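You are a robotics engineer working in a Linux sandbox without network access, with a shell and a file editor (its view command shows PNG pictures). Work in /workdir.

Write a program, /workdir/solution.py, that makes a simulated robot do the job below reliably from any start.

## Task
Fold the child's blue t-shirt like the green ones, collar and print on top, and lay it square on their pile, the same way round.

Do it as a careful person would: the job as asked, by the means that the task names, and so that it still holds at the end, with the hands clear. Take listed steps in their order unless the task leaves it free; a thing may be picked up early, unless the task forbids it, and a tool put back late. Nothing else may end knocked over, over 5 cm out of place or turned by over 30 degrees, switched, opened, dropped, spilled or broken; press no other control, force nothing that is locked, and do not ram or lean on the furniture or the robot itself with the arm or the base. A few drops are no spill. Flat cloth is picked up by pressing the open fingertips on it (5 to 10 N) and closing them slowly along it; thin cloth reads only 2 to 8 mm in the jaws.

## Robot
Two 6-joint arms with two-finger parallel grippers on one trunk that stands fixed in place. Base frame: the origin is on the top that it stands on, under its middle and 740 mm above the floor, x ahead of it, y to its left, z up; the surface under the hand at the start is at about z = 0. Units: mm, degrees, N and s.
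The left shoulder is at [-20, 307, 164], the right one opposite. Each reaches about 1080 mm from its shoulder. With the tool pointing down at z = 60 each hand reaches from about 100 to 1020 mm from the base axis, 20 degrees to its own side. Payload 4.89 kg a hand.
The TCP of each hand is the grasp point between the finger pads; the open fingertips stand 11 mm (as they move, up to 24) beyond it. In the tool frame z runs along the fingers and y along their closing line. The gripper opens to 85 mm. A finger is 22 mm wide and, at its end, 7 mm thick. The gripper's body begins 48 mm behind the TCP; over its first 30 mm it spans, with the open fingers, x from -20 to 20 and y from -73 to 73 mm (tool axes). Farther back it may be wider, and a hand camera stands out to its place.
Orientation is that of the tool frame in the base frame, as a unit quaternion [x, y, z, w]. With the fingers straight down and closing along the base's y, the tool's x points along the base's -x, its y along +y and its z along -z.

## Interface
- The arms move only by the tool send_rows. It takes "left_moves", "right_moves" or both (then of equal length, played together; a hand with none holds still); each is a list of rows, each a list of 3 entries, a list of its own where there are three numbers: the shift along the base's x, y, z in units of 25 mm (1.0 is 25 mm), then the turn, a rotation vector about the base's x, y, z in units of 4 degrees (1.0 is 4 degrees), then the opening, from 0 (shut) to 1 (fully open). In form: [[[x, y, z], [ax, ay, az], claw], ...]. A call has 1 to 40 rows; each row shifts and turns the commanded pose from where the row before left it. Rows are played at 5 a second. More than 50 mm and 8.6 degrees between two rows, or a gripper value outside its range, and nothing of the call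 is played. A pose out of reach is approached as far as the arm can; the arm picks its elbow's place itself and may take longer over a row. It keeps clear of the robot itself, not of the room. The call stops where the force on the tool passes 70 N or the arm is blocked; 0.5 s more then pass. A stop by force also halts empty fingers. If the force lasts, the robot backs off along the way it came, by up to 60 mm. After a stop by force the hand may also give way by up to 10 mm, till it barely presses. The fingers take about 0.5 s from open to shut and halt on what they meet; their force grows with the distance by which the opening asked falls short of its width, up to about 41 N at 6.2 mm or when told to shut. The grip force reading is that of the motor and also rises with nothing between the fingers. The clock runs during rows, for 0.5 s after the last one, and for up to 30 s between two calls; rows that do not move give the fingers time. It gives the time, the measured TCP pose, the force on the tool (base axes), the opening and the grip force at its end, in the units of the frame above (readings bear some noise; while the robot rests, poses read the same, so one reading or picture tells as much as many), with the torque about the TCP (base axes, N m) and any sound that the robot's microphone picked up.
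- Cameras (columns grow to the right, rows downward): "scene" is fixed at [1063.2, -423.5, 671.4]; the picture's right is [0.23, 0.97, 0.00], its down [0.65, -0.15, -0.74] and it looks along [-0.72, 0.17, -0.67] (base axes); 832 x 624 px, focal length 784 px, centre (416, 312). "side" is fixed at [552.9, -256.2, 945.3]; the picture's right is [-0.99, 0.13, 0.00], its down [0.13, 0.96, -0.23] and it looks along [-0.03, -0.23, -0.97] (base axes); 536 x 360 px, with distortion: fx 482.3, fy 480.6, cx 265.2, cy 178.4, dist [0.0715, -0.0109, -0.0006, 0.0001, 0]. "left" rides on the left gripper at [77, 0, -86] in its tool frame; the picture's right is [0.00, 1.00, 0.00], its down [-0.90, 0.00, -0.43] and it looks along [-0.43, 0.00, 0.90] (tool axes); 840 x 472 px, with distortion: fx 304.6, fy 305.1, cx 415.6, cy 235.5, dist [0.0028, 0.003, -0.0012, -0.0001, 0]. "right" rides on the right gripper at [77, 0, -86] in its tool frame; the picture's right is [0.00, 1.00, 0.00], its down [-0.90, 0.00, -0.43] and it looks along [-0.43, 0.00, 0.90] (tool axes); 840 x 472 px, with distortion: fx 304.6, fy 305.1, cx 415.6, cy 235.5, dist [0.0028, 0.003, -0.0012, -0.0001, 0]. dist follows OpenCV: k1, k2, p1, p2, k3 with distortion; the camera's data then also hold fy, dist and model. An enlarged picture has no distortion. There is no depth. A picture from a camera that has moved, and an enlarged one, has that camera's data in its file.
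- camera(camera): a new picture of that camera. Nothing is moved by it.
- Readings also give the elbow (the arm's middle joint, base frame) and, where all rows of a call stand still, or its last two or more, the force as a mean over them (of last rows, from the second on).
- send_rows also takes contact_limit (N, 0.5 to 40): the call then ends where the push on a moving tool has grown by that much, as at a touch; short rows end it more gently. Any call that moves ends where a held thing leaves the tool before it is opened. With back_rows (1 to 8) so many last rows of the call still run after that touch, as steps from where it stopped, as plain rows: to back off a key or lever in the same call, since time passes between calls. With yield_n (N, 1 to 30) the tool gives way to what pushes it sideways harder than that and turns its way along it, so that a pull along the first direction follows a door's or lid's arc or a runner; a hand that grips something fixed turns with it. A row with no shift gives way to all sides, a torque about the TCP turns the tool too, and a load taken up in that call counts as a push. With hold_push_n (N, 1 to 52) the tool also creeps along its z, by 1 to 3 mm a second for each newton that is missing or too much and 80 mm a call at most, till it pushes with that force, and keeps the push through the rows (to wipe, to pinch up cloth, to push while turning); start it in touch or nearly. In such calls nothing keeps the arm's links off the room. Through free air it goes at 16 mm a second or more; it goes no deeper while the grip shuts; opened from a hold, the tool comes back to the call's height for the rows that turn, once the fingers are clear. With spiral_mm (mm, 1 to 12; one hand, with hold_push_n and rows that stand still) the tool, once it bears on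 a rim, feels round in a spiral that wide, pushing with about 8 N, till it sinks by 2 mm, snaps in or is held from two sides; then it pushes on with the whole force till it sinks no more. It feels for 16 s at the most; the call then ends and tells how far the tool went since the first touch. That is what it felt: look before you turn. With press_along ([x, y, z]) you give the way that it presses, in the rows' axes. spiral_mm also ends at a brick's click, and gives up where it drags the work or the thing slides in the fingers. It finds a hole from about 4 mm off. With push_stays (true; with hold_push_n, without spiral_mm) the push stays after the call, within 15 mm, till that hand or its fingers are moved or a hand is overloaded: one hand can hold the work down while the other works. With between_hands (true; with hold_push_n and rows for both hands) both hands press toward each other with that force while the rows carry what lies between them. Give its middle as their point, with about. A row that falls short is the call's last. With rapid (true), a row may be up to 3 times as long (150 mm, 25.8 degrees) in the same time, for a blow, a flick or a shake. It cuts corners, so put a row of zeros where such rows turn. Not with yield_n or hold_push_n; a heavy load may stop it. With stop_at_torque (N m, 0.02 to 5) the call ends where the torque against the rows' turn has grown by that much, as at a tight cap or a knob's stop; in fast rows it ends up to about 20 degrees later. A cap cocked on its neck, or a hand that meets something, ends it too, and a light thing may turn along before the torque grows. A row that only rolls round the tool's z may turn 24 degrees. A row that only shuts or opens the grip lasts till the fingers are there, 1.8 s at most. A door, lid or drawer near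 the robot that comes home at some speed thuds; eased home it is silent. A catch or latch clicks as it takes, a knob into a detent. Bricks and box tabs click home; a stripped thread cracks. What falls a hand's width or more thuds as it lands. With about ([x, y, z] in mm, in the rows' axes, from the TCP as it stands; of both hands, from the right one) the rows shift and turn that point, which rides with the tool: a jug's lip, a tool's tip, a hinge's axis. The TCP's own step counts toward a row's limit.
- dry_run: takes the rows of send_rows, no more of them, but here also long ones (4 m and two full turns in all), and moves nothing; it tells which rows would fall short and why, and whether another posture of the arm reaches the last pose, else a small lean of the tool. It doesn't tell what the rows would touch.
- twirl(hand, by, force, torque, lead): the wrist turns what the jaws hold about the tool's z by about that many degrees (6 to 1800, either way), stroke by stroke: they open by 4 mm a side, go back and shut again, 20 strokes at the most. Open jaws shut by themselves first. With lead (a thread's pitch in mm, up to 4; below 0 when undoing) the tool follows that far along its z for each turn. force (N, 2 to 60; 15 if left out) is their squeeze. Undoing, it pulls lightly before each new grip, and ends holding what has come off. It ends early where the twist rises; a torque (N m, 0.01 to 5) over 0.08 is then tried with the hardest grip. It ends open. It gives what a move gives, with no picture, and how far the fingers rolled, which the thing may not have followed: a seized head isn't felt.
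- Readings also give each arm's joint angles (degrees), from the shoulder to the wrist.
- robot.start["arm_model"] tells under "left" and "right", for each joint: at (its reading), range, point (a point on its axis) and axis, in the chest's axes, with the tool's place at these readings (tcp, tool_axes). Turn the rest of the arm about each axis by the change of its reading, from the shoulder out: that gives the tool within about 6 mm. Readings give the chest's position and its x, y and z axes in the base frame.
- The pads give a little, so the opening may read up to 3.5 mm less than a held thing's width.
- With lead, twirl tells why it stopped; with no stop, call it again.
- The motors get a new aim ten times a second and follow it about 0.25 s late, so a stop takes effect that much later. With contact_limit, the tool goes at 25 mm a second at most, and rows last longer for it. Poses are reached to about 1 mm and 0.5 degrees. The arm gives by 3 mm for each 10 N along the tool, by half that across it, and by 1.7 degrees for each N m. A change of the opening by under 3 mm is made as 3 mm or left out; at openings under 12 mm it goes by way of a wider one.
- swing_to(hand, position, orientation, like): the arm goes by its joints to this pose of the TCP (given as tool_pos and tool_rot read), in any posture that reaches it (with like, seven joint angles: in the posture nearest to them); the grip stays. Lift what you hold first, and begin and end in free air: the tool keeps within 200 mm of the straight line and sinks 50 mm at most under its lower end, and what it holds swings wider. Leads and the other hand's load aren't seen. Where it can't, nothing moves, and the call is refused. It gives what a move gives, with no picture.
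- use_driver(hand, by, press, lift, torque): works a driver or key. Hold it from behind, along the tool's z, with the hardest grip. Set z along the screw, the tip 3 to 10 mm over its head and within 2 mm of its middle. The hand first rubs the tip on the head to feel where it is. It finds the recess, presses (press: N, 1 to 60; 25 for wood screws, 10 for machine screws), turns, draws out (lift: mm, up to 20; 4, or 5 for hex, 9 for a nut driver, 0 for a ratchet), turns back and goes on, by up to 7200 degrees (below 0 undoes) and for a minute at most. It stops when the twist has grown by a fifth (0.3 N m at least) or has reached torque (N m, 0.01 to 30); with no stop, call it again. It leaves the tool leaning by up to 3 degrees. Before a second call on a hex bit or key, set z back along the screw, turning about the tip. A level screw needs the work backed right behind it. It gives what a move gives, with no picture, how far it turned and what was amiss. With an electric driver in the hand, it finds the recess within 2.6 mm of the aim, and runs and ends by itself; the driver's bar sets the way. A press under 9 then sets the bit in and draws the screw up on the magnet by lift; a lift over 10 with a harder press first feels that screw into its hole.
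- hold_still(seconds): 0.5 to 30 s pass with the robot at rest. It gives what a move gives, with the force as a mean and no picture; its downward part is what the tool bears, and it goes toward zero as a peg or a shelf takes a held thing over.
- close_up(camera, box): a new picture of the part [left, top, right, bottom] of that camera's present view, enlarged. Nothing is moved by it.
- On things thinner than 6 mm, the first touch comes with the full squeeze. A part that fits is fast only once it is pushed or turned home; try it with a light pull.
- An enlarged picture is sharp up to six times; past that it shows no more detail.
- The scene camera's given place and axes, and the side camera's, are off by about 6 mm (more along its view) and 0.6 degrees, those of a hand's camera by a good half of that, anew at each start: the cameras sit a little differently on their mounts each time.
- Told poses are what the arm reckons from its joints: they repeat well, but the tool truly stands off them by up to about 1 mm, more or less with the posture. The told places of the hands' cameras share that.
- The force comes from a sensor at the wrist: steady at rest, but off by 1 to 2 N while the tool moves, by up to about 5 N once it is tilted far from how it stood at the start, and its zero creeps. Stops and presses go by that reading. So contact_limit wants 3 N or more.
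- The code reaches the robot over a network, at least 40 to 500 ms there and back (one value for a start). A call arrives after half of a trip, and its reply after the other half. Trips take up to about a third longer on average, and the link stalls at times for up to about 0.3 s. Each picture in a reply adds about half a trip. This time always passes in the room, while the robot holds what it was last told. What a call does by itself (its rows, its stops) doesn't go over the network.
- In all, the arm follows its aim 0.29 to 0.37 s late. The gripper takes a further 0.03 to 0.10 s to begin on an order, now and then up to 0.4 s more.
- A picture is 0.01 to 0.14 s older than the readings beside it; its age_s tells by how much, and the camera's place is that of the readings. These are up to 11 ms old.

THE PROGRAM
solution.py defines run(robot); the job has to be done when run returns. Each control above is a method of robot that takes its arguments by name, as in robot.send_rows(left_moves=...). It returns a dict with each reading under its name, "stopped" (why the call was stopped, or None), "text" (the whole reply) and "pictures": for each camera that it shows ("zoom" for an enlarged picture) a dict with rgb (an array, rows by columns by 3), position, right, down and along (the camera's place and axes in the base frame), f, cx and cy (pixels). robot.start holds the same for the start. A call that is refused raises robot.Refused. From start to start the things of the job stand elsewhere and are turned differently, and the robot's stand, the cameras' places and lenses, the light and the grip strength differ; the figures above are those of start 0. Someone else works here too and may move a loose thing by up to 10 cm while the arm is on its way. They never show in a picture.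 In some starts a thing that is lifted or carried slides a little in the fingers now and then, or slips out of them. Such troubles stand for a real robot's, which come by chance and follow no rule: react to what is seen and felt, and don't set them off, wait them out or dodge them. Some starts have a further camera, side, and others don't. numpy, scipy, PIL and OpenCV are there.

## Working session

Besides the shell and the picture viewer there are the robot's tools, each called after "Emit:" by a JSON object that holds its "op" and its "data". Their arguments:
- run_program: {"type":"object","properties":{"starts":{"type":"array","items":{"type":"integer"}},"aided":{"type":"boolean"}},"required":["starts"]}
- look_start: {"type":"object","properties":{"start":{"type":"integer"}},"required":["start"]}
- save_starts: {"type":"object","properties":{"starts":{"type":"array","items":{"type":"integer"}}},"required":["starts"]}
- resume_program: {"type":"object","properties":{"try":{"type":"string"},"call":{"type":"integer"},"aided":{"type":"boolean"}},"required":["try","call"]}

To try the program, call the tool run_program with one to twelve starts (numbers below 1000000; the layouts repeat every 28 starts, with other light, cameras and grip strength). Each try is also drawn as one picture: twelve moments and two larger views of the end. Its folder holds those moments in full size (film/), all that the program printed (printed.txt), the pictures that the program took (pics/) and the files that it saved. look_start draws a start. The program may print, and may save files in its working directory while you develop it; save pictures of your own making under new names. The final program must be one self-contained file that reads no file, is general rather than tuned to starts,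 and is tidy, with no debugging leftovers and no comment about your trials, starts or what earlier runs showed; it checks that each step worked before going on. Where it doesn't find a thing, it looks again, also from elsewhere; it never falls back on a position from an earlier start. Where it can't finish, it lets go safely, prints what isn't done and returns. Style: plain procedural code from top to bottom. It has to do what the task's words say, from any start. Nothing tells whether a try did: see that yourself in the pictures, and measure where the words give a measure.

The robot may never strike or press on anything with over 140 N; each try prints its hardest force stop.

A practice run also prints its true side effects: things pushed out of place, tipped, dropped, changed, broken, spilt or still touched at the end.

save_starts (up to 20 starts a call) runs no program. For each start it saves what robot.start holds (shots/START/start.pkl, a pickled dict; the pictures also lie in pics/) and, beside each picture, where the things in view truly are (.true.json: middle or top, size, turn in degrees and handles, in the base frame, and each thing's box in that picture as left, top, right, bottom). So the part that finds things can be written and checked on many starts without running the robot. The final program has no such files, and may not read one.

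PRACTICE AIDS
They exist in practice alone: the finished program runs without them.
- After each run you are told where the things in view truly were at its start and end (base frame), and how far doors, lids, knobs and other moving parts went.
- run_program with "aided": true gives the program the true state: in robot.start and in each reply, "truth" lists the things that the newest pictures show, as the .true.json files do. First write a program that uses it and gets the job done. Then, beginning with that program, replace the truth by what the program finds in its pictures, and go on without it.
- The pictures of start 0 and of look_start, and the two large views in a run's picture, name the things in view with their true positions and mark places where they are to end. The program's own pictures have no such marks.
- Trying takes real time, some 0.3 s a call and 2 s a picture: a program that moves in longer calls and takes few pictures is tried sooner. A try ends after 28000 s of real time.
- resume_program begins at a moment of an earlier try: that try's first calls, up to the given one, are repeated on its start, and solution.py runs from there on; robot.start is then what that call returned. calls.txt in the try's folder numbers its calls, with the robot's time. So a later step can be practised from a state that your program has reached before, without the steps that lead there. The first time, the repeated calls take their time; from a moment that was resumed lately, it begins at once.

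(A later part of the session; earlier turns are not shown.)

```bash
cd /workdir; cat src/b_see.py src/c_shape.py
```

```text
# ---------------------------------------------------------------- seeing

CELL = 2.0
GRID = np.stack(np.meshgrid(np.arange(-150, 1000, CELL), np.arange(-900, 800, CELL), indexing="ij"), -1)
UNSEEN, OTHER, TABLE, BLUE, GREEN, PRINT = range(6)
PILE_HEIGHT = 42.0
PILE_TOP = PILE_HEIGHT - 8
ROUNDED_EDGES = 8.0


def project(picture, points):
    """Pixels of points in the base frame (not a number where out of sight), and their depth."""
    ray = points - picture["position"]
    depth = ray @ picture["along"]
    x, y = [ray @ picture[axis] / np.where(depth > 20, depth, np.nan) for axis in ("right", "down")]
    k1, k2, p1, p2, k3 = picture.get("dist", np.zeros(5))
    r2 = x * x + y * y
    stretch = np.where(r2 < 4, 1 + k1 * r2 + k2 * r2 ** 2 + k3 * r2 ** 3, np.nan)
    x, y = (x * stretch + 2 * p1 * x * y + p2 * (r2 + 2 * x * x),
            y * stretch + 2 * p2 * x * y + p1 * (r2 + 2 * y * y))
    return np.stack([picture["cx"] + picture["f"] * x, picture["cy"] + picture.get("fy", picture["f"]) * y], -1), depth


def disc(radius):
    return cv2.getStructuringElement(cv2.MORPH_ELLIPSE, (2 * int(radius) + 1,) * 2)


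def grown(mask, radius):
    return cv2.dilate(mask.astype(np.uint8), disc(radius)) > 0


def shrunk(mask, radius):
    return ~grown(~mask, radius)


def classify(picture):
    """A label for each pixel, by its colour next to that of the smooth, bright table."""
    log = np.log(cv2.GaussianBlur(picture["rgb"].astype(np.float32), (0, 0), 0.9) + 4)
    light = log.mean(2)
    rough = cv2.blur(np.hypot(cv2.Sobel(light, -1, 1, 0), cv2.Sobel(light, -1, 0, 1)) / 8, (7, 7))
    tint = log[..., [0, 2]] - log[..., 1:2]
    plain = (rough < np.percentile(rough, 45)) & (np.abs(tint).max(2) < 0.22)
    plain &= light >= np.percentile(light[plain], 60)
    light = light - np.median(light[plain])
    red, blue = np.moveaxis(tint - np.median(tint[plain], 0), 2, 0)
    labels = np.full(light.shape, OTHER, np.uint8)
    labels[(np.maximum(np.abs(red), np.abs(blue)) < 0.06) & (light > -0.7) & (rough < 0.03)] = TABLE
    labels[(red - blue > 0.13) & (red > -0.03) & (light > -0.45) | (red > 0.4) & (light > -0.9)] = PRINT
    labels[(red < -0.08) & (blue < -0.2) & (light > -1.7)] = GREEN
    labels[(blue - red > 0.28) & (blue > 0.05) & (light > -1.7)] = BLUE
    fingers = light < -1.35
    fingers[:int(picture["cy"]) + 40] = False
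    labels[grown(grown(shrunk(fingers, 3), 3), 14) & (labels != BLUE) & (labels != GREEN)] = UNSEEN
    return labels


def hide_robot(labels, picture, hand):
    """Mark as unseen what the arms and the mast cover in the picture of this hand."""
    shapes = [part(arm_shape(arm, now.pose[arm][None])[0], slice(5 if arm == hand else None)) for arm in HANDS]
    for starts, ends, radii in [(s[0], e[0], r) for s, e, r in shapes] + [MAST]:
        for start, end, radius in zip(starts, ends, radii):
            points = np.linspace(start, end, 2 + int(np.linalg.norm(end - start) / 20))
            points = points[points[:, 2] > 0.7 * radius]
            for point, pixel, depth in zip(points, *project(picture, points)):
                if depth > radius and np.isfinite(pixel).all():
                    size = picture["f"] * (radius + 6) * np.linalg.norm(point - picture["position"]) / depth ** 2
                    cv2.circle(labels, tuple(int(v) for v in pixel), int(size), UNSEEN, -1)


def ground(points, margin=0.0):
    """The height of what lies under the points: the table or, within the margin of it, the pile."""
    return PILE_HEIGHT * (outside(now.pile, points) < margin)


def under_cloth(points):
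    """The height at which spread cloth lies; draped over the pile it slopes down from the pile's edges."""
    return now.draped * PILE_HEIGHT * np.clip(1 - outside(now.pile, points) / 60, 0, 1)


def top_view(hand, height):
    """A new picture of this hand's camera as a map of labels, for things at this height."""
    picture = now.robot.camera(camera=hand)["pictures"][hand]
    labels = classify(picture)
    hide_robot(labels, picture, hand)
    pixels = project(picture, np.dstack([GRID, np.broadcast_to(height, GRID.shape[:2])]))[0]
    pixels = np.nan_to_num(pixels, nan=-9).astype(np.float32)
    view = cv2.remap(labels, pixels[..., 0], pixels[..., 1], cv2.INTER_NEAREST)
    keep(picture, hand, height, view)  #D
    return view


def merged(first, second):
    return np.where(first == UNSEEN, second, first)


def largest(mask):
    parts, count = ndimage.label(mask)
    return parts == 1 + np.argmax(np.bincount(parts.ravel())[1:]) if count else mask


def garment(view, colour):
    """The cells of the largest thing of this colour on the table, with its print."""
    cloth = (view == colour) & (outside(now.table, GRID) < 90)
    cloth = largest(grown(shrunk(cloth, 1), 1))
    prints, _ = ndimage.label(grown(view == PRINT, 4) & (outside(now.table, GRID) < -5))
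    own, others = [np.bincount(prints[mask], minlength=prints.max() + 1)
                   for mask in (cloth, view == (GREEN if colour == BLUE else BLUE))]
    touching = (own > 8 * others)[prints] & (prints > 0) & (view == PRINT) & grown(cloth, 25)
    return largest(ndimage.binary_fill_holes(shrunk(grown(cloth | grown(touching, 2), 3), 3)))


def area(mask):
    return mask.sum() * CELL ** 2


def rectangle(points, near_angle):
    """The least rectangle round the points, its length lying nearest to this angle."""
    middle, size, angle = cv2.minAreaRect(points.astype(np.float32))
    quarters = int(np.round(wrap(near_angle - angle) / 90))
    box = frame(middle, wrap(angle + 90 * quarters))
    box.length, box.width = size[::-1] if quarters % 2 else size
    return box


def fit_table(view):
    """The rectangle that takes in the most table and the least floor."""
    view, points = view[::3, ::3], GRID[::3, ::3]
    votes = np.where(view == TABLE, 1.0, np.where(view == OTHER, -1.0, 0.0))
    votes[(view == GREEN) | (view == PRINT)] = -0.2
    votes[np.linalg.norm(points - [200, 0], axis=-1) < 150] = 1
    points, votes = points[votes != 0], votes[votes != 0]
    step, half, best = 6.0, 220, None
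    for angle in np.arange(0, 90, 0.75):
        axes = frame((200, 0), angle)
        across, along = [np.round(v / step).astype(int) + half for v in measure(axes, points)]
        sums = np.bincount(across * 2 * half + along, votes, 4 * half ** 2).reshape(2 * half, -1)
        low, high = [half - 20, half - 20], [half + 20, half + 20]
        for k in (0, 1) * 3:
            strip = 0.01 + (sums[low[0]:high[0]].sum(0) if k else sums[:, low[1]:high[1]].sum(1))
            high[k] = half + 1 + np.argmax(np.cumsum(strip[half:]))
            low[k] = half - 1 - np.argmax(np.cumsum(strip[half - 1::-1]))
        score = sums[low[0]:high[0], low[1]:high[1]].sum()
        if best is None or score > best[0]:
            table = frame(place(axes, *((np.add(low, high) - 1) / 2 - half) * step), angle)
            table.width, table.length = np.subtract(high, low) * step
            best = score, table
    return best[1]


def camera_pose(spot, height, yaw=0.0, tilt=25.0):
    """The pose at which a hand's camera stands over the spot; at a tilt of 25 it looks straight down."""
    return np.r_[spot + 23 * toward(yaw), height, yaw, -tilt * toward(yaw), OPEN]


def survey(height, hands_height=430):
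    """A map of all that lies before the robot, seen by both hands."""
    view = np.zeros(GRID.shape[:2], np.uint8)
    for x, tilt in ((480, 25), (560, 0)):
        travel({hand: eased(hand, [camera_pose(np.array([x, y]), hands_height, tilt=tilt)])[0][0]
                for hand, y in zip(HANDS, (230, -330))})
        for hand in HANDS:
            view = merged(view, top_view(hand, height))
    return view


def view_from(spot, height, yaw=0.0):
    """The map that the better placed hand sees from over the spot."""
    choices = []
    for hand in HANDS:
        (pose,), (lean,) = eased(hand, [camera_pose(spot, 380, yaw)])
        in_the_way = max(180 - np.linalg.norm(shoulder_end(hand, pose) - spot), 0)
        score = min(arm_room(hand, pose[None])[0], 14) - lean - in_the_way + 0.02 * SIDE[hand] * spot[1]
        choices.append((score, hand, pose))
    _, hand, pose = max(choices, key=lambda choice: choice[0])
    travel({hand: pose})
    return top_view(hand, height)


def sighting(view, colour, height):
    mask = garment(view, colour)
    return SimpleNamespace(view=view, height=height, mask=mask, points=GRID[mask], print=GRID[mask & (view == PRINT)])


def glance(colour, height):
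    """What the two hands see of a garment from where they are."""
    return sighting(merged(*[top_view(hand, height) for hand in HANDS]), colour, height)


def look(colour, near, height):
    """Look at a garment from above, and from further places till its whole outline is seen."""
    for _ in range(4):
        view = np.zeros(GRID.shape[:2], np.uint8)
        for offset in ((40, 0), (200, 0), (-90, 0)):
            view = merged(view, view_from(near + offset, height))
            seen = sighting(view, colour, height)
            if area(seen.mask) < 8000 or np.linalg.norm(seen.points.mean(0) - near) > 130:
                break
            if area(grown(seen.mask, 3) & (view == UNSEEN) & (from_feet(GRID) > 25)) < 150 or offset[0] < 0:
                return seen
        if area(seen.mask) < 8000:
            seen = sighting(survey(height), colour, height)
        if area(seen.mask) >= 4000:
            near = seen.points.mean(0)
    raise Unfinished("the %s is not to be seen" % ("blue shirt" if colour == BLUE else "pile of green shirts"))


def pile_of(seen):
    """The pile's rectangle, with 'along' pointing to its collar, away from its print."""
    if len(seen.print) < 100:
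        return None
    pile = rectangle(seen.points, angle_of(seen.points.mean(0) - seen.print.mean(0)))
    pile.width, pile.length = pile.width + ROUNDED_EDGES, pile.length + ROUNDED_EDGES
    return pile


def look_at_pile(near):
    for shift in (0, 60, -60):
        pile = pile_of(look(GREEN, near + [shift, 0], PILE_TOP))
        if pile:
            note("pile", pile.origin, pile.angle, pile.width, pile.length)  #D
            return pile
    raise Unfinished("the print on the pile is not to be seen")


def look_at_shirt(near, thickness):
    """Look at the blue shirt, and at the pile too if bare table shows where that was."""
    seen = look(BLUE, near, thickness + under_cloth(GRID))
    if area((seen.view == TABLE) & (outside(now.pile, GRID) < -40)) > 600:
        now.pile = look_at_pile(now.pile.origin)
    return seen

# ---------------------------------------------------------------- the shirt's shape

HALF_OUTLINE = np.array([(0, 0), (80, 0), (157, 0), (157, 130), (157, 255), (205, 258), (237, 325),
                         (135, 385), (50, 425), *itertools.product((0, 80), range(70, 400, 70))], float)
OUTLINE = np.vstack([HALF_OUTLINE, HALF_OUTLINE * [-1, 1]])


def farthest(points, direction, depth=3.0):
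    """The middle of the points that lie farthest in a direction."""
    extent = points @ direction
    return points[extent > extent.max() - depth].mean(0)


def sleeves_of_heap(seen):
    """Tips and inward directions of the sleeves, left then right, where the heap fans out from its print."""
    if len(seen.print) < 40:
        return None
    apex = farthest(seen.print, unit(seen.print.mean(0) - seen.points.mean(0)), 30)
    rays = seen.points - apex
    distance = np.linalg.norm(rays, axis=1)
    bearing = wrap(angle_of(rays) - angle_of(rays.mean(0)))
    far = distance > 165
    if far.sum() < 100 or not 50 < np.ptp(bearing[far]) < 125:
        return None
    sleeves = []
    for side in (1, -1):
        lobe = far & (side * bearing > (side * bearing[far]).max() - 11)
        if not 175 < distance[lobe].max() < 275:
            return None
        end = seen.points[lobe & (distance > distance[lobe].max() - 35)].mean(0)
        inward = unit(apex - end)
        sleeves.append((end - inward * ((end - seen.points[lobe]) @ inward).max(), angle_of(inward)))
    return sleeves


def sleeves_of_spread(seen, site):
    """The same for a shirt that lies roughly spread on its site."""
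    upper = seen.points[measure(site, seen.points)[1] > 200]
    if len(upper) < 100:
        return None
    tips = [farthest(upper, side * site.across) for side in (-1, 1)]
    if np.linalg.norm(tips[1] - tips[0]) < 350:
        return None
    return [(tip, angle_of(upper[np.linalg.norm(upper - tip, axis=1) < 60].mean(0) - tip)) for tip in tips]


def hem_of(seen, site):
    """Axes in the middle of the hem, with its width, if the hem lies straight and free."""
    left, right = [farthest(seen.points, side * site.across - site.along, 2) for side in (-1, 1)]
    hem = frame((left + right) / 2, angle_of(right - left) + 90)
    hem.width = np.linalg.norm(right - left)
    across, along = measure(hem, seen.points)
    filled = ((np.abs(across) < hem.width / 2) & (along > 0) & (along < 100)).sum() * CELL ** 2 / (100 * hem.width + 1)
    note("hem", hem.origin, hem.angle, hem.width, filled, along.min())  #D
    return hem if 255 < hem.width < 345 and filled > 0.85 and along.min() > -35 else None


def edge_at(points, axes, across, side=1):
    """How far along the axes the cloth reaches at this place across them (with side -1, backward)."""
    offsets, along = measure(axes, points)
    near = np.abs(offsets - across) < 6
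    return side * (side * along[near]).max() if near.any() else np.nan


def shoulders_of(points, axes):
    """How far across the axes the middle of the shoulders lies, and how far along them the points of the neck."""
    across, along = measure(axes, points)
    middle = np.percentile(across[np.abs(along - along.max() + 85) < 25], [1, 99]).mean()
    neck = [along[np.abs(across - middle - side * 50) < 22].max(initial=0) for side in (-1, 1)]
    return np.array([middle, np.mean(neck)])


def cloth_length(axes, across, along):
    """The length of cloth from the hem to this place, up and down the pile where it is draped."""
    line = place(axes, across, np.linspace(0, along, 60))
    return np.linalg.norm(np.diff(np.column_stack([line, 1.25 * under_cloth(line)]), axis=0), axis=1).sum()


def body_of(seen, site):
    """Axes from the middle of the hem to that of the shoulders, with the length to the points of the neck."""
    hem = np.mean([farthest(seen.points, side * site.across - site.along, 2) for side in (-1, 1)], 0)
    along = (seen.points - hem) @ site.along
    body = frame(hem, angle_of(seen.points[along > 0.58 * along.max()].mean(0) - hem))
    body.length = cloth_length(body, 0, shoulders_of(seen.points, body)[1])
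    return body


def follow(axes, before, after, side):
    """The axes, moved as the hem corner and the shoulder on this side have moved from one look to the next."""
    old, new = [np.array([farthest(seen.points, side * axes.across + slant * axes.along) for slant in (-1, 0.5)])
                for seen in (before, after)]
    old_axes, new_axes = [frame(marks.mean(0), angle_of(marks[1] - marks[0])) for marks in (old, new)]
    return frame(place(new_axes, *measure(old_axes, axes.origin)), axes.angle + wrap(new_axes.angle - old_axes.angle))


def lies_flat(seen, site):
    """Whether the shirt lies on its face at its full length, with both shoulders and sleeves out."""
    hem = hem_of(seen, site)
    if hem is None or len(seen.print) > 40:
        return False
    body = body_of(seen, site)
    across = measure(body, seen.points)[0]
    shoulders = [cloth_length(body, offset, edge_at(seen.points, body, offset)) for offset in (-110, 110)]
    note("spread", body.origin, body.angle, body.length, shoulders, across.min(), across.max(), area(seen.mask))  #D
    return (body.length > 402 and np.min(shoulders) > 376 - 6 * now.draped
            and hem.width > 280 and min(-across.min(), across.max()) > 170)


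def site_for(angle):
    """The best place to spread the shirt with its collar pointing at this angle: axes at the hem, with a merit.

    Where the table is too small, the shirt's upper half is draped over the pile.
    The shirt is first laid farther along, by the site's lead, and then drawn back.
    """
    middles = np.stack(np.meshgrid(np.arange(250, 520, 5.0), np.arange(-200, 201, 5.0)), -1).reshape(-1, 2)
    axes = frame(-235 * toward(angle), angle)
    cloth = middles[:, None] + place(axes, *OUTLINE.T)
    from_pile, from_robot = outside(now.pile, cloth), from_feet(cloth).min(1)
    draped = from_pile.min(1) < -15
    first_laid = middles[:, None] + place(axes, np.array([-200, 200]), 410)
    on_table = ((10 - outside(now.table, cloth).max(1)).clip(max=45)
                - 0.15 * outside(now.table, first_laid).max(1).clip(0))
    from_arms = np.linalg.norm(np.abs(cloth) - SHOULDER[:2], axis=-1).min(1)
    off_robot = 3 * (from_robot - 55).clip(max=0) + 0.1 * from_robot.clip(max=90) + 0.4 * (from_arms - 215).clip(max=0)
    off_pile = (0.3 * from_pile.min(1).clip(0, 50) + 0.3 * from_pile[:, np.abs(OUTLINE[:, 0]) > 200].min(1).clip(0, 70)
                + 0.7 * (from_pile[:, OUTLINE[:, 1] < 100].min(1) - 45).clip(max=0))
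    awkward = (0.02 * np.abs(middles[:, 0] - 390) + 0.0006 * middles[:, 1] ** 2 + 0.3 * abs(angle)
               + 0.08 * abs(wrap(now.pile.angle + 180 - angle))
               + draped * (0.5 * abs(angle) + 0.15 * (middles[:, 0] - 335).clip(0)))
    merit = on_table + off_robot + off_pile - awkward
    pick = np.argmax(merit)
    site = frame(middles[pick] + axes.origin, angle)
    site.merit, site.draped = merit[pick], bool(draped[pick])
    site.lead = next((lead for lead in (175, 160, 145, 130)
                      if outside(now.pile, place(site, np.array([-130, 130]), lead + 25)).min() > 30), 115)
    site.merit -= 0.1 * (175 - site.lead)
    return site
```

```bash
cd /workdir; cat src/d_hold.py; cat dev/build.py
```

```text
# ---------------------------------------------------------------- holding cloth

UPRIGHT = (0, 0)


def off_edge(spot, closing, opening):
    """Zero where no fingertip comes near an edge of the pile, and less the nearer one does."""
    reach = opening / 2 + 7
    distance = outside(now.pile, place(frame(spot, closing), *np.meshgrid([-11, 11], [-reach, 0, reach])))
    return min(max(distance.min() - 10, -distance.max() - 2), 0)


def on_one_level(choices, opening):
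    """The first of these (spot, closing angle) pairs at which no fingertip is near an edge of the pile."""
    return max(choices, key=lambda choice: off_edge(*choice, opening))


def grip(spot, closing, opening, thickness, way, turns=(0,), cloth=None):
    """A pinch and the way to carry it.

    The jaws close along the angle 'closing', or turned from it by one of 'turns'.
    A waypoint is (place, height, lean, turn of the wrist since the pinch).
    """
    margins = np.array([off_edge(spot, closing + turn, opening) for turn in turns])
    turns = np.array(turns)[margins > margins.max() - 2]
    fingers = spot + toward(closing + np.r_[turns, turns + 180]) * opening / 2
    height = max(ground(fingers, 10).max(), under_cloth(spot)) + thickness
    poses = [np.r_[spot, height, 0, UPRIGHT, opening]]
    poses += [np.r_[point, z, turn, lean, 0] for point, z, lean, turn in way]
    return SimpleNamespace(way=np.array(poses), closing=closing, turns=turns, cloth=cloth)


def ways_for(hand, job):
    """The few best ways for this hand to carry out a grip: their costs, the eased ways and the plain ones."""
    found = []
    for turn, flip in itertools.product(job.turns, (90, -90)):
        plain = job.way.copy()
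        plain[:, 3] += job.closing + turn + flip
        roll = arm_shape(hand, plain)[2]
        plain[:, 3] -= 360 * SIDE[hand] * np.round((roll.max() + roll.min()) / 720)
        way, leans = eased(hand, plain, job.closing + turn + 90, job.cloth)
        cost = 0.15 * abs(turn) + 0.15 * leans[0] + 0.15 * np.mean(leans)
        found.append((min(arm_room(hand, way).min(), 14) - cost, cost, way, plain))
    return [entry[1:] for entry in sorted(found, key=lambda entry: -entry[0])[:4]]


def relaxed(plan):
    """A plan for two hands, with as little lean and twist added as gives both arms room at every waypoint."""
    plain = np.array([sample(plan, 80)[hand] for hand in HANDS])
    plain[:, 1:, 6] = 0
    count, sideways = plain.shape[1], toward(plain[:, 0, 3])
    added, chance = np.zeros((2, count, 3)), np.random.default_rng(0)
    for step in np.geomspace(12, 1, 60):
        tries = added + step * chance.normal(size=(12, 2, 1, 3)) * (chance.random((12, 2, 1, 3)) < 0.6)
        tries[0] = added
        tries[:, :, 0, 0] = 0
        tries[:, :, 0, 1:] = sideways * (tries[:, :, 0, 1:] * sideways).sum(-1, keepdims=True)
        poses = plain + np.pad(tries, ((0, 0), (0, 0), (0, 0), (3, 1)))
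        room = rooms(dict(zip(HANDS, poses.swapaxes(0, 1).reshape(2, -1, 7)))).reshape(3, -1, count)
        kinks = tries - ndimage.uniform_filter1d(added, 3, axis=1, mode="nearest")
        cost = (np.minimum(room - 18, 0) ** 2).sum(0) + (0.01 * tries ** 2 + 0.4 * kinks ** 2).sum((1, 3))
        added = tries[cost.argmin(0), :, np.arange(count)].swapaxes(0, 1)
    return dict(zip(HANDS, plain + np.pad(added, ((0, 0), (0, 0), (3, 1)))))


def merit_of(plan, cost):
    count = len(next(iter(plan.values())))
    poses = sample({hand: plan[hand] if hand in plan else [parked(hand)] * count for hand in HANDS}, 20)
    least, crossed = rooms(poses).min(), (poses["right"] - poses["left"])[:, 1].max()
    return min(least, 14) + 0.05 * min(least, 80) + 2 * min(least, 0) - 0.2 * max(crossed - 150, 0) - cost


def plan_grips(*jobs, fittings=2):
    """Share one or two grips out to the hands. Gives each hand's way, and the plan's merit.

    Where two arms are short of room, their leans are fitted to each other in so many of the best plans.
    """
    plans, to_fit = [], []
    for hands in itertools.permutations(HANDS, len(jobs)):
        found = []
        for choice in itertools.product(*[ways_for(hand, job) for hand, job in zip(hands, jobs)]):
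            costs, ways, plain = zip(*choice)
            plan = dict(zip(hands, ways))
            found.append((merit_of(plan, sum(costs)), plan, sum(costs), dict(zip(hands, plain))))
        found.sort(key=lambda entry: -entry[0])
        plans.append(found[0][:2])
        to_fit += found[:fittings * (len(jobs) - 1)]
    for _, _, cost, plain in sorted(to_fit, key=lambda entry: -entry[0]):
        if max(merit for merit, _ in plans) < 10 - cost:
            fitted = relaxed(plain)
            leans = np.linalg.norm([fitted[hand][[0, -1], 4:6] - plain[hand][[0, -1], 4:6] for hand in HANDS], axis=-1)
            plans.append((merit_of(fitted, max(cost, leans.sum(0) @ [0.3, 0.1])), fitted))
    merit, plan = max(plans, key=lambda entry: entry[0])
    note("plan", merit, *[(hand, way[0], way[-1]) for hand, way in plan.items()])  #D
    return plan, merit


def still_there(plan, seen):
    """Whether the hands' cameras, close above their spots, see the shirt where it was seen before."""
    for hand, way in plan.items():
        view = top_view(hand, seen.height)
        near = (np.linalg.norm(GRID - way[0][:2], axis=-1) < 90) & (view != UNSEEN) & (seen.view != UNSEEN)
        bare = shrunk((view == TABLE) | (view == GREEN), 2)
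        wrong = near & (bare & shrunk(seen.mask, 7) | (view == BLUE) & ~grown(seen.mask, 11))
        note("still", hand, area(wrong), area(near))  #D
        if area(wrong) > 900 and np.linalg.norm(way[0][4:6]) < 30:
            return False
    return True


def along_fingers(pose, distance):
    return rotation(pose[None]).apply([0, 0, distance])[0]


def touching(pose):
    """The pose at which the open fingertips touch where the shut ones would."""
    corner = 11 * np.sin(np.radians(np.linalg.norm(pose[4:6])))
    return changed(pose, along_fingers(pose, FINGERTIP - finger_reach(pose[6])) + [0, 0, corner])


def hover(plan):
    return travel({hand: changed(touching(way[0]), (0, 0, 70)) for hand, way in plan.items()})


def within_reach(plan):
    return hover(plan) and in_reach(plan)


def pinch(plan, seen, thickness=0.0):
    """Press the open fingertips on the cloth and close them. Tells whether every hand has so much cloth."""
    if not hover(plan) or not still_there(plan, seen):
        return False
    in_reach(plan)  #D
    spots = {hand: touching(way[0]) for hand, way in plan.items()}
    move({hand: [spot] for hand, spot in spots.items()}, pace=25)
    for rows in (3, 4, 6, 8, 12):
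        move({hand: [now.pose[hand]] * rows for hand in plan}, hold_push_n=7, press_along=[0, 0, -1])
        if min(now.reply[hand + "_ft_force"][2] for hand in plan) > 5:
            break
    opening = max(spot[6] for spot in spots.values())
    steps = [share * opening for share in (0.7, 0.45) if share * opening > 13] + [0]
    pressed = {hand: now.pose[hand] for hand in plan}
    move({hand: [changed(pose, along_fingers(pose, finger_reach(opening) - finger_reach(step)), step) for step in steps]
          for hand, pose in pressed.items()})
    if all(holds(hand) and now.reply[hand + "_width"] > thickness for hand in plan):
        return True
    release(plan, opening)
    return False


def release(hands, opening=24):
    """Open the jaws and draw the fingers out of the cloth."""
    ways = {}
    for hand in hands:
        opened = changed(now.pose[hand], opening=opening)
        back = along_fingers(opened, -30)
        ways[hand] = [opened, *eased(hand, [changed(opened, back + [0, 0, rise]) for rise in (8, 60)])[0]]
    move(ways)


def carry(plan, first=1, last=None, pace=45.0):
    return move({hand: way[first:last] for hand, way in plan.items()}, pace)


def put_down(plan, backward):
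    """After a mishap, lower what is still held along the rest of its way, or back along the way it came."""
    at = np.argmin(sum(np.linalg.norm(way[:, :3] - now.pose[hand][:3], axis=1) for hand, way in plan.items()))
    ways = {hand: way[max(at - 1, 0)::-1] if backward else way[min(at + 1, len(way) - 1):]
            for hand, way in plan.items()}
    move({hand: [changed(pose, (0, 0, 4), 0) for pose in way] for hand, way in ways.items()})


def stretch(plan, at):
    """Draw the hands apart, by way of waypoint 'at', till the cloth is taut; they then stay as far apart."""
    middle = np.mean([now.pose[hand][:2] for hand in HANDS], 0)
    outward = {hand: np.r_[unit(now.pose[hand][:2] - middle), 0] for hand in HANDS}
    move({hand: [way[at], changed(way[at], 22 * outward[hand])] for hand, way in plan.items()},
         pace=10, contact_limit=3)
    for hand, way in plan.items():
        way[at:, :3] += outward[hand] * ((now.pose[hand][:3] - way[at, :3]) @ outward[hand] - 4)
    return all(holds(hand) for hand in HANDS)


def lay_out(plan):
    """Lift, stretch and lay down what both hands hold. Tells whether they kept hold of it."""
    apart = np.linalg.norm((plan["left"] - plan["right"])[:, :2], axis=1)
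    taut_at = np.flatnonzero(np.abs(apart - apart[-1]) > 1)[-1] + 1
    kept = carry(plan, 1, taut_at) and stretch(plan, taut_at) and carry(plan, taut_at + 1, pace=40)
    if not kept:
        put_down(plan, backward=False)
    release(plan, 36)
    return kept


def finish_fold(plan, kept):
    """Let go at the end of a fold, or take the fold back first if a hand has lost its cloth."""
    if not kept:
        put_down(plan, backward=True)
    release(plan)


def let_go():
    """Set down whatever the hands still hold, and take them clear."""
    holding = {hand: now.pose[hand] for hand in HANDS if holds(hand)}
    if holding:
        sink = min(pose[2] - ground(pose[:2], 60) - 30 for pose in holding.values())
        move({hand: [changed(pose, (0, 0, -max(sink, 0)))] for hand, pose in holding.items()})
        release(holding, 40)
    travel({})

import sys,glob,re
final='final' in sys.argv
src=''.join(open(f).read() for f in sorted(glob.glob('/workdir/src/[a-y]_*.py')))
if final: src=''.join(l for l in src.splitlines(True) if not l.rstrip().endswith('#D'))
else: src+=open('/workdir/src/z_dev.py').read()
out=next((a for a in sys.argv[1:] if a.endswith('.py')),'/workdir/solution.py')
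open(out,'w').write(src); compile(src,'s','exec'); print(out,len(src.splitlines()),'lines')
```

```bash
cd /workdir; head -c 28000 src/e_steps.py
```

```text
# ---------------------------------------------------------------- the steps of the job

# The way of a hanging cloth's top edge as it is laid down: onward from its bottom edge and up, in lengths of the cloth.
LAYING = np.array([(-0.08, 1.15), (-0.08, 0.95), (0.02, 0.92), (0.14, 0.87), (0.26, 0.79), (0.38, 0.69),
                   (0.5, 0.58), (0.62, 0.46), (0.74, 0.34), (0.86, 0.22), (0.94, 0.14), (1, 0.09)])


def sleeve_plan(sleeves, site, tries):
    """Lift the shirt by its sleeves and lay it down hem first, face down."""
    tips = np.array([tip for tip, _ in sleeves])
    turn = wrap(site.angle - 90 - angle_of(tips[1] - tips[0]))
    laid = frame(place(site, 0, site.lead), site.angle)
    halfway = frame((tips.mean(0) + place(laid, 0, -75)) / 2, site.angle - turn / 2)
    jobs = []
    for side, (tip, inward) in zip((-1, 1), sleeves):
        turns = (0, -30, 30, -60, 60, 90)
        spot, _ = on_one_level([(tip + (depth + 4 * tries) * toward(inward), inward + turn)
                                for depth in (17, 23, 29) for turn in turns], 44)
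        twist = wrap(site.angle + 90 * side - inward - turn) + turn
        raised = max(PILE_HEIGHT * site.draped, ground(place(laid, side * 220, np.arange(100, 250, 20)), 40).max())
        way = [(spot, 130, UPRIGHT, 0), (place(halfway, side * 135, 0), 290, UPRIGHT, twist / 2),
               (place(laid, side * 170, -75), 365, UPRIGHT, twist)]
        descent = (-75, 365), (-60, 276), (-5, 191 + raised / 2), (155, 36 + raised), (235, 12 + raised)
        way += [(place(laid, side * 214, along), z, UPRIGHT, twist) for along, z in descent]
        jobs.append(grip(spot, inward, 44, 10, way, turns))
    return plan_grips(*jobs)


def hem_plan(hem, site, crease, tries):
    """Lift the hem till the shirt's top tips over its crease, then draw the shirt out flat.

    With no crease given, the whole shirt is lifted and laid down anew, collar first.
    """
    start = measure(site, hem.origin)[1]
    if crease is None:
        raised = PILE_HEIGHT * site.draped
        course = [(start + 120, 280), (290, 440 + raised), (385, 440 + raised), (375, 395 + raised),
                  (305, 312 + 0.7 * raised), (75, 70), (35, 35), (10, 8)]
    else:
        raised, length = under_cloth(place(site, 0, crease)), crease - start
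        course = [(crease - back * length, up * length + share * raised)
                  for back, up, share in ((0.6, 0.77, 0.5), (0.32, 0.95, 0.8), (0.21, 1.07, 0.8), (0.57, 0.85, 0.5))]
        course += [(start - 30, 120), (75, 70), (35, 35), (10, 8)]
    jobs = []
    for side in (-1, 1):
        spot = place(hem, side * (hem.width / 2 - 19), 11 + 4 * tries)
        way = [(spot, 60, UPRIGHT, 0)]
        for step, (along, z) in enumerate(course[:2] + course[1:]):
            point = place(site, side * (hem.width / 2 - (22 if step < 2 else 4)), along)
            way.append((point, z + (z < 100) * ground(point, 25), UPRIGHT, wrap(site.angle - hem.angle)))
        jobs.append(grip(spot, hem.angle, 28 + 5 * tries, 4, way))
    return plan_grips(*jobs)


def choose_site(sleeves, tries):
    """The best site to which the arms can bring these sleeves, with the plan for that."""
    sites = sorted(map(site_for, (-75, -60, -15, 0, 15, 60, 75)), key=lambda site: -site.merit)
    choices, refused = [], []
    while (sites or choices) and len(refused) < 5:
        while sites and sites[0].merit + 15 > max((merit for merit, _, _ in choices), default=-np.inf):
            plan, merit = sleeve_plan(sleeves, sites[0], tries)
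            choices.append((sites[0].merit + merit, sites.pop(0), plan))
        choices.sort(key=lambda choice: -choice[0])
        _, site, plan = choices.pop(0)
        if within_reach(plan):
            return site, plan
        refused.append((site, plan))
    return refused[0]


def open_out(seen, site):
    """Open the shirt out by its sleeves. Gives the site on which it was laid."""
    for tries in range(4):
        sleeves = site and sleeves_of_spread(seen, site) or sleeves_of_heap(seen)
        if sleeves:
            chosen, plan = choose_site(sleeves, tries)
            note("site", chosen.origin, chosen.angle, chosen.merit, chosen.draped, chosen.lead)  #D
            if pinch(plan, seen):
                now.draped = chosen.draped
                lay_out(plan)
                return chosen
        seen = look_at_shirt(seen.points.mean(0) + 50 * toward(120 * tries), 12)
    raise Unfinished("the shirt could not be taken by its sleeves")


def spread_shirt(near):
    """Get the shirt to lie flat on its face. Gives its site and the last look at it."""
    site, seen = None, look_at_shirt(near, 12)
    for _ in range(3):
        site, laid, misses = open_out(seen, site), 0, 0
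        while True:
            seen = look_at_shirt(place(site, 0, 230 if laid else 290), 5)
            if laid and lies_flat(seen, site):
                return site, seen
            hem = hem_of(seen, site)
            if hem is None or laid == 3 or misses == 4:
                break
            crease = np.percentile(measure(site, seen.points)[1], 99)
            plan, _ = hem_plan(hem, site, None if laid else crease, misses)
            if pinch(plan, seen):
                lay_out(plan)
                laid, misses = laid + 1, 0
            else:
                misses += 1
    raise Unfinished("the shirt could not be spread flat")


def flap_grip(body, side, points, half_width, tries):
    """Take the flap by the outermost of these points and lay it over the fold line."""
    outward, opening = side * body.across, 28 + 5 * tries
    points = points[outside(now.table, points) < 0]
    points = points[points @ outward > (points @ outward).max() - 20]
    choices = []
    for turn, slant in itertools.product((0, 90), (0, -25, 25)):
        direction = toward(angle_of(outward) + slant)
        choices.append((farthest(points, direction) - (10 + 4 * tries) * direction, angle_of(outward) + turn))
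    spot, closing = on_one_level(choices, opening)
    across, along = measure(body, spot)
    line = place(body, side * half_width, along)
    low, high = under_cloth(spot), under_cloth(line)
    radius = np.hypot(side * across - half_width, high - low) - 4
    end = line - (radius - 10) * outward
    landing = max(under_cloth(end), ground(end, 25)) + 16
    way = [(line + (spot - line) * np.cos(arc) if arc < np.pi / 2 else line + (line - end) * np.cos(arc),
            0.85 * radius * np.sin(arc) + np.interp(arc, [0, np.pi / 2, np.pi], [low + 4, high + 7, landing]),
            40 * arc / np.pi * outward, 0) for arc in np.radians([35, 70, 105, 140, 180])]
    return grip(spot, closing, opening, 4, way, turns=(0, -25, 25))


def fold_side(body, seen, side):
    """Fold in all that lies beyond the fold line on one side. Gives the body's axes and the last look.

    The line runs inward toward the hem, so that the hem will lie hidden under the shoulders.
    """
    for tries in range(5):
        across, along = measure(body, seen.points)
        jobs = []
        for zone, half_width in ((np.abs(along - 28) < 5, now.pile.width / 2 - 15),
                                 (along > 235, now.pile.width / 2 + 3 - 9 * now.draped)):
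            beyond = (side * across[zone]).max() - half_width if zone.any() else 0
            note("beyond", side, beyond)  #D
            if beyond > 22 + 4 * now.draped:
                jobs.append(flap_grip(body, side, seen.points[zone], half_width, tries))
        if not jobs:
            return body, seen
        plan, _ = plan_grips(*jobs)
        if not within_reach(plan):
            plan, _ = plan_grips(jobs[0])
        if pinch(plan, seen):
            finish_fold(plan, carry(plan, pace=25))
        before, seen = seen, look_at_shirt(place(body, 0, 230), 7)
        body = follow(body, before, seen, -side)
        note("body", body.origin, body.angle)  #D
    raise Unfinished("a side of the shirt could not be folded in")


def half_plan(points, body, draw, tries):
    """Lay the hem on the shoulders, so that the shirt gets the pile's length.

    To draw the shirt off the pile on the way, the hem is first lifted straight up.
    """
    line = body.length - now.pile.length - 7
    across, along = measure(body, points)
    lower = np.percentile(across[along < 60], [1, 99])
    shift = shoulders_of(points, body)[0] - lower.mean()
    jobs = []
    for side, edge in zip((-1, 1), lower):
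        offset, opening = edge - side * 20, 36 + 5 * tries
        start = edge_at(points, body, offset, -1) + 17 + 3 * tries
        spot, closing = on_one_level([(place(body, offset, start + deeper), body.angle + turn)
                                      for deeper, turn in ((0, 0), (0, 90), (10, 90), (20, 90))], opening)
        start = measure(body, spot)[1]
        end = place(body, offset + shift, 2 * line - start)
        landing = ground(end - draw * body.along, 70 if draw else 25) + 20
        way = [(spot + (end - spot) * (1 - np.cos(arc)) / 2 - draw * body.along,
                0.8 * (line - start) * np.sin(arc) + np.interp(arc, [0, np.pi], [6, landing]),
                -35 * arc / np.pi * body.along, 0) for arc in np.radians(np.arange(15, 181, 15))]
        if draw:
            way = [(spot + 10 * body.along, z, UPRIGHT, 0) for z in (60, 125, 190, 250, 205)] + way[5:]
        jobs.append(grip(spot, closing, opening, 5, way))
    return plan_grips(*jobs, fittings=5)


def draw_off_pile(plan, body, aim):
    """Lift the hem till the shoulders have slid back toward the aim, and lay it where they then are.

    The lift stops well short of the aim, since the last of the cloth would slip off the pile with a rush.
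    """
    top = np.argmax(plan["left"][:, 2]) + 1
    kept = carry(plan, 1, top, 25)
    for lifts in range(6):
        if not kept:
            return False
        points = glance(BLUE, 8 + under_cloth(GRID)).points
        error = shoulders_of(points[np.abs(measure(body, points)[0]) < 150], body) - aim
        note("drawn", error)  #D
        if error[1] < 95 or lifts == 5:
            break
        rise = min((error[1] - 78) / 3, 16)
        kept = move({hand: [changed(now.pose[hand], (0, 0, rise))] for hand in HANDS}, pace=12)
    for way in plan.values():
        way[top:, :2] += np.outer(np.linspace(0, 1, len(way) - top), place(body, *error.clip(-70, 140)) - body.origin)
        way[top:, 2] = np.maximum(way[top:, 2], ground(way[top:, :2], 25) + 20)
    return carry(plan, top, pace=35)


def fold_in_half(axes, seen):
    """Fold the strip across. Gives the last look."""
    for tries in range(4):
        body = body_of(seen, axes)
        note("strip", body.origin, body.angle, body.length)  #D
        if body.length < 300:
            return seen
        draw = 170 * now.draped
        plan, _ = half_plan(seen.points, body, draw, tries)
        if pinch(plan, seen, 2.1 * (tries < 2)):
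            aim = shoulders_of(seen.points, body) - [0, draw]
            finish_fold(plan, draw_off_pile(plan, body, aim) if draw else carry(plan, pace=35))
        seen = look_at_shirt(place(axes, 0, 300 - draw), 15)
    raise Unfinished("the shirt could not be folded in half")


def packet_of(seen, collar_angle):
    """Axes in the middle of the folded shirt's fold, pointing to its collar, with its width and length.

    Slack and slope blur the length that is seen, so it is averaged with the one that was aimed at.
    """
    box = rectangle(seen.points, collar_angle)
    across, along = measure(box, seen.points)
    left, right = np.percentile(across[np.abs(along - along.min() - 40) < 20], [0.5, 99.5])
    ends = [place(box, u, edge_at(seen.points, box, u, -1)) for u in (left + 25, right - 25)]
    packet = frame(np.mean(ends, 0), angle_of(ends[1] - ends[0]) + 90)
    packet.width = right - left
    packet.length = (cloth_length(packet, 0, box.length) + now.pile.length - ROUNDED_EDGES) / 2
    note("packet", packet.origin, packet.angle, packet.width, packet.length, box.angle, box.width, area(seen.mask))  #D
    return packet


def allow_for_leans(plan, packet, goal):
    """Shift the ways against the fingers' leans: leaning onward takes up cloth, leaning sideways swings it aside."""
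    ways = np.array(list(plan.values()))
    onward = np.sin(np.radians(ways[..., 4:6] @ goal.along))
    sideways = (ways[..., 4:6] @ goal.across - ways[:, :1, 4:6] @ packet.across).mean(0)
    hanging = np.clip((ways[0, :, 2] - PILE_HEIGHT) / packet.length, 0.2, 1)
    progress = np.linspace(0, 1, ways.shape[1])
    for way, more in zip(plan.values(), onward - onward.min(0)):
        way[:, :2] -= place(goal, progress * hanging * sideways, progress * 8 * more) - goal.origin


def turnover_plan(packet, offsets, tries, laying, aside):
    """Lift the folded shirt by its fold, at these places across it, and lay it on the pile with its other side up.

    It hangs free on the way and is laid down collar first.
    A stage is (axes in the fold's middle, height, backward lean of the fingers, how far the collar trails).
    """
    drop, depth = packet.length - 14, 15 + 2 * tries
    goal = frame(place(now.pile, aside, packet.length / 2 + 5), now.pile.angle + 180)
    turn = wrap(goal.angle - packet.angle)
    stages = [(frame(place(packet, 0, along), packet.angle), z + under_cloth(place(packet, 0, along)), 0, 0)
              for along, z in ((18, 30), (26, 60), (45, 105), (70, 150), (95, 195))]
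    for share in np.linspace(0, 1, 16):
        middle = (1 - share) * place(packet, 0, 130) + share * place(goal, 0, LAYING[0, 0] * drop)
        stages.append((frame(middle, packet.angle + share * turn), PILE_HEIGHT + drop + 42, 12 * share, 0))
    for along, z in drop * laying:
        axes = frame(place(goal, 0, along), packet.angle + turn)
        stages.append((axes, PILE_HEIGHT + z, 15 + 35 * along / drop, max(along, 0)))
    edges = np.array([[[np.r_[place(axes, side * packet.width / 2, along), height] for side in (-1, 1)]
                       for along, height in ((0, z), (-trail, PILE_HEIGHT))]
                      for axes, z, _, trail in stages[:1] + stages])
    jobs = []
    for offset in offsets:
        way = [(place(axes, offset, 0), z, -lean * axes.along, axes.angle - packet.angle)
               for axes, z, lean, _ in stages]
        jobs.append(grip(place(packet, offset, depth), packet.angle, 2 * depth + 10, 10, way,
                         cloth=(edges[:, 0], edges[:, 1], np.full(2, 8.0))))
    plan, merit = plan_grips(*jobs)
    allow_for_leans(plan, packet, goal)
    return plan, merit


def follow_pile(plan, first):
    """If the pile is seen to have moved, move the rest of the plan with it."""
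    old, new = now.pile, pile_of(glance(GREEN, PILE_TOP))
    note("pile now", new and (new.origin, new.angle, new.width, new.length))  #D
    whole = new and abs(new.width - old.width) + abs(new.length - old.length) < 25
    if whole and np.linalg.norm(new.origin - old.origin) > 28:
        for way in plan.values():
            way[first:, :2] = place(new, *measure(old, way[first:, :2]))
            way[first:, 3] += wrap(new.angle - old.angle)
        now.pile = new


def look_on_pile():
    return look(BLUE, now.pile.origin, PILE_HEIGHT + 14)


def choose_turnover(packet, tries):
    """The plan in which both hands go as far as they can, and the shifts with which one hand lays the rest.

    Drawn by one corner, the shirt would turn; so it is begun a little aside and drawn on a slant.
    Where a foot of the robot stands close by the pile, the shirt is kept a little to the other side.
    """
    edges = place(now.pile, *np.meshgrid([-now.pile.width / 2, now.pile.width / 2], np.linspace(-110, 110, 9)))
    off_feet = 0.4 * np.diff(from_feet(edges).min(0).clip(25, 48))[0]
    corners = np.array([-1, 1]) * (packet.width / 2 - 26)
    far_edge = place(now.pile, 0, -now.pile.length / 2)
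    last = min(HANDS, key=lambda hand: abs(np.linalg.norm(far_edge - base_of(hand)) - 550))
    for together, aside in ((12, 0), (10, 10), (8, 15), (7, 17)):
        aside *= -SIDE[last] * np.sign(now.pile.across[1])
        plan, merit = turnover_plan(packet, corners, tries, LAYING[:together], aside + off_feet)
        if merit > -12 and within_reach(plan):
            rest = (packet.length - 14) * (LAYING[together:] - LAYING[together - 1])
            shifts = [np.r_[-along * (aside / rest[-1, 0] * now.pile.across + now.pile.along), z] for along, z in rest]
            return plan, {last: shifts} if shifts else {}
    return turnover_plan(packet, [0], tries, LAYING, off_feet)[0], {}


def finish_laying(plan, rest):
    """Let go with each hand that is done, and lay the rest with the one that is not."""
    release([hand for hand in plan if hand not in rest])
    if rest:
        move({hand: [changed(now.pose[hand], shift) for shift in shifts] for hand, shifts in rest.items()}, pace=25)
        release(rest)


def lay_on_pile(axes, seen):
    """Bring the folded shirt onto the pile. Gives its width."""
    for tries in range(4):
        packet = packet_of(seen, axes.angle)
        plan, rest = choose_turnover(packet, tries)
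        note("rest", [(hand, len(shifts)) for hand, shifts in rest.items()])  #D
        if pinch(plan, seen, 2.6 * (tries < 3)):
            heights = next(iter(plan.values()))[:, 2]
            descent = np.flatnonzero(heights == heights.max())[-1] + 1
            if carry(plan, 1, descent, 25):
                follow_pile(plan, descent)
                if not carry(plan, descent, pace=25):
                    put_down(plan, backward=False)
                finish_laying(plan, rest)
                return packet.width
            finish_fold(plan, False)
        seen = look_at_shirt(seen.points.mean(0), 15)
    raise Unfinished("the folded shirt could not be picked up")


def pulls_to_square(seen, width):
    """For each corner of the shirt on the pile: its edge, the way outward, and the pull that it is seen to need."""
    across, along = measure(now.pile, GRID[seen.mask | (seen.view == UNSEEN) & (outside(now.pile, GRID) < -5)])
    middle = (along.max() + along.min()) / 2
    pulls = []
    for side, end in itertools.product((-1, 1), (-1, 1)):
        level = middle + (60 if end > 0 else -80)
        edge = (side * across[np.abs(along - level) < 8]).max(initial=-width)
        outward = side * now.pile.across
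        pull = max(width / 2 - edge, 0) * outward + end * max(-end * middle, 0) * now.pile.along
        pulls.append((place(now.pile, side * edge, level), outward, pull))
    note("pulls", [np.linalg.norm(pull) for _, _, pull in pulls], middle)  #D
    return pulls


def square_up(width):
    """Draw out each corner of the shirt that lies short of the pile's. Gives the last look."""
    seen = look_on_pile()
    for tries in range(4):
        edge, outward, pull = max(pulls_to_square(seen, width), key=lambda entry: np.linalg.norm(entry[2]))
        if not 20 + tries < np.linalg.norm(pull) < 130:
            break
        spot = edge - 10 * outward
        way = [(spot + 0.1 * pull, PILE_HEIGHT + 16, -10 * outward, 0),
               (spot + pull + 2 * outward, PILE_HEIGHT + 16, -40 * outward, 0)]
        plan, _ = plan_grips(grip(spot, angle_of(outward), 28, 12, way, turns=(0, -25, 25, 90)))
        if pinch(plan, seen):
            carry(plan, pace=15)
            release(plan)
        seen = look_on_pile()
    return seen


def check_result(seen):
    across, along = measure(now.pile, seen.points)
    beyond = np.r_[np.array([across.max(), -across.min()]) - now.pile.width / 2,
                   np.array([along.max(), -along.min()]) - now.pile.length / 2]
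    note("beyond the pile", beyond, area(seen.mask), len(seen.print))  #D
    if len(seen.print) < 100 or measure(now.pile, seen.print)[1].mean() > 30:
        raise Unfinished("the shirt does not lie with its print on top as the green ones do")
    if np.abs(beyond).max() > 22:
        raise Unfinished("the shirt does not lie square on the pile")


def find_things():
    """Find the table and the pile. Gives the rough place of the blue shirt."""
    for height in (430, 360, 480):
        view = survey(0.0, height)
        now.table = fit_table(view)
        note("table", now.table.origin, now.table.angle, now.table.width, now.table.length)  #D
        pile, shirt = garment(view, GREEN), garment(view, BLUE)
        if min(area(pile), area(shirt)) > 3000:
            now.pile = look_at_pile(GRID[pile].mean(0))
            return GRID[shirt].mean(0)
    raise Unfinished("the blue shirt and the pile are not both to be seen")


def run(robot):
    robot = logged(robot)  #D
    now.robot, now.reply, now.pile, now.draped = robot, robot.start, None, False
    now.pose = {hand: read_pose(hand, OPEN) for hand in HANDS}
    try:
        site, seen = spread_shirt(find_things())
        body, seen = fold_side(body_of(seen, site), seen, -1)
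        body, seen = fold_side(body, seen, 1)
        seen = fold_in_half(body, seen)
        width = lay_on_pile(body, seen)
        check_result(square_up(min(width + 4, now.pile.width)))
    except (Unfinished, robot.Refused) as reason:
        print("Not done: %s." % reason)
    except (ValueError, IndexError):
        print("Not done: the shirt has come to lie in a shape that cannot be measured.")
    let_go()
```

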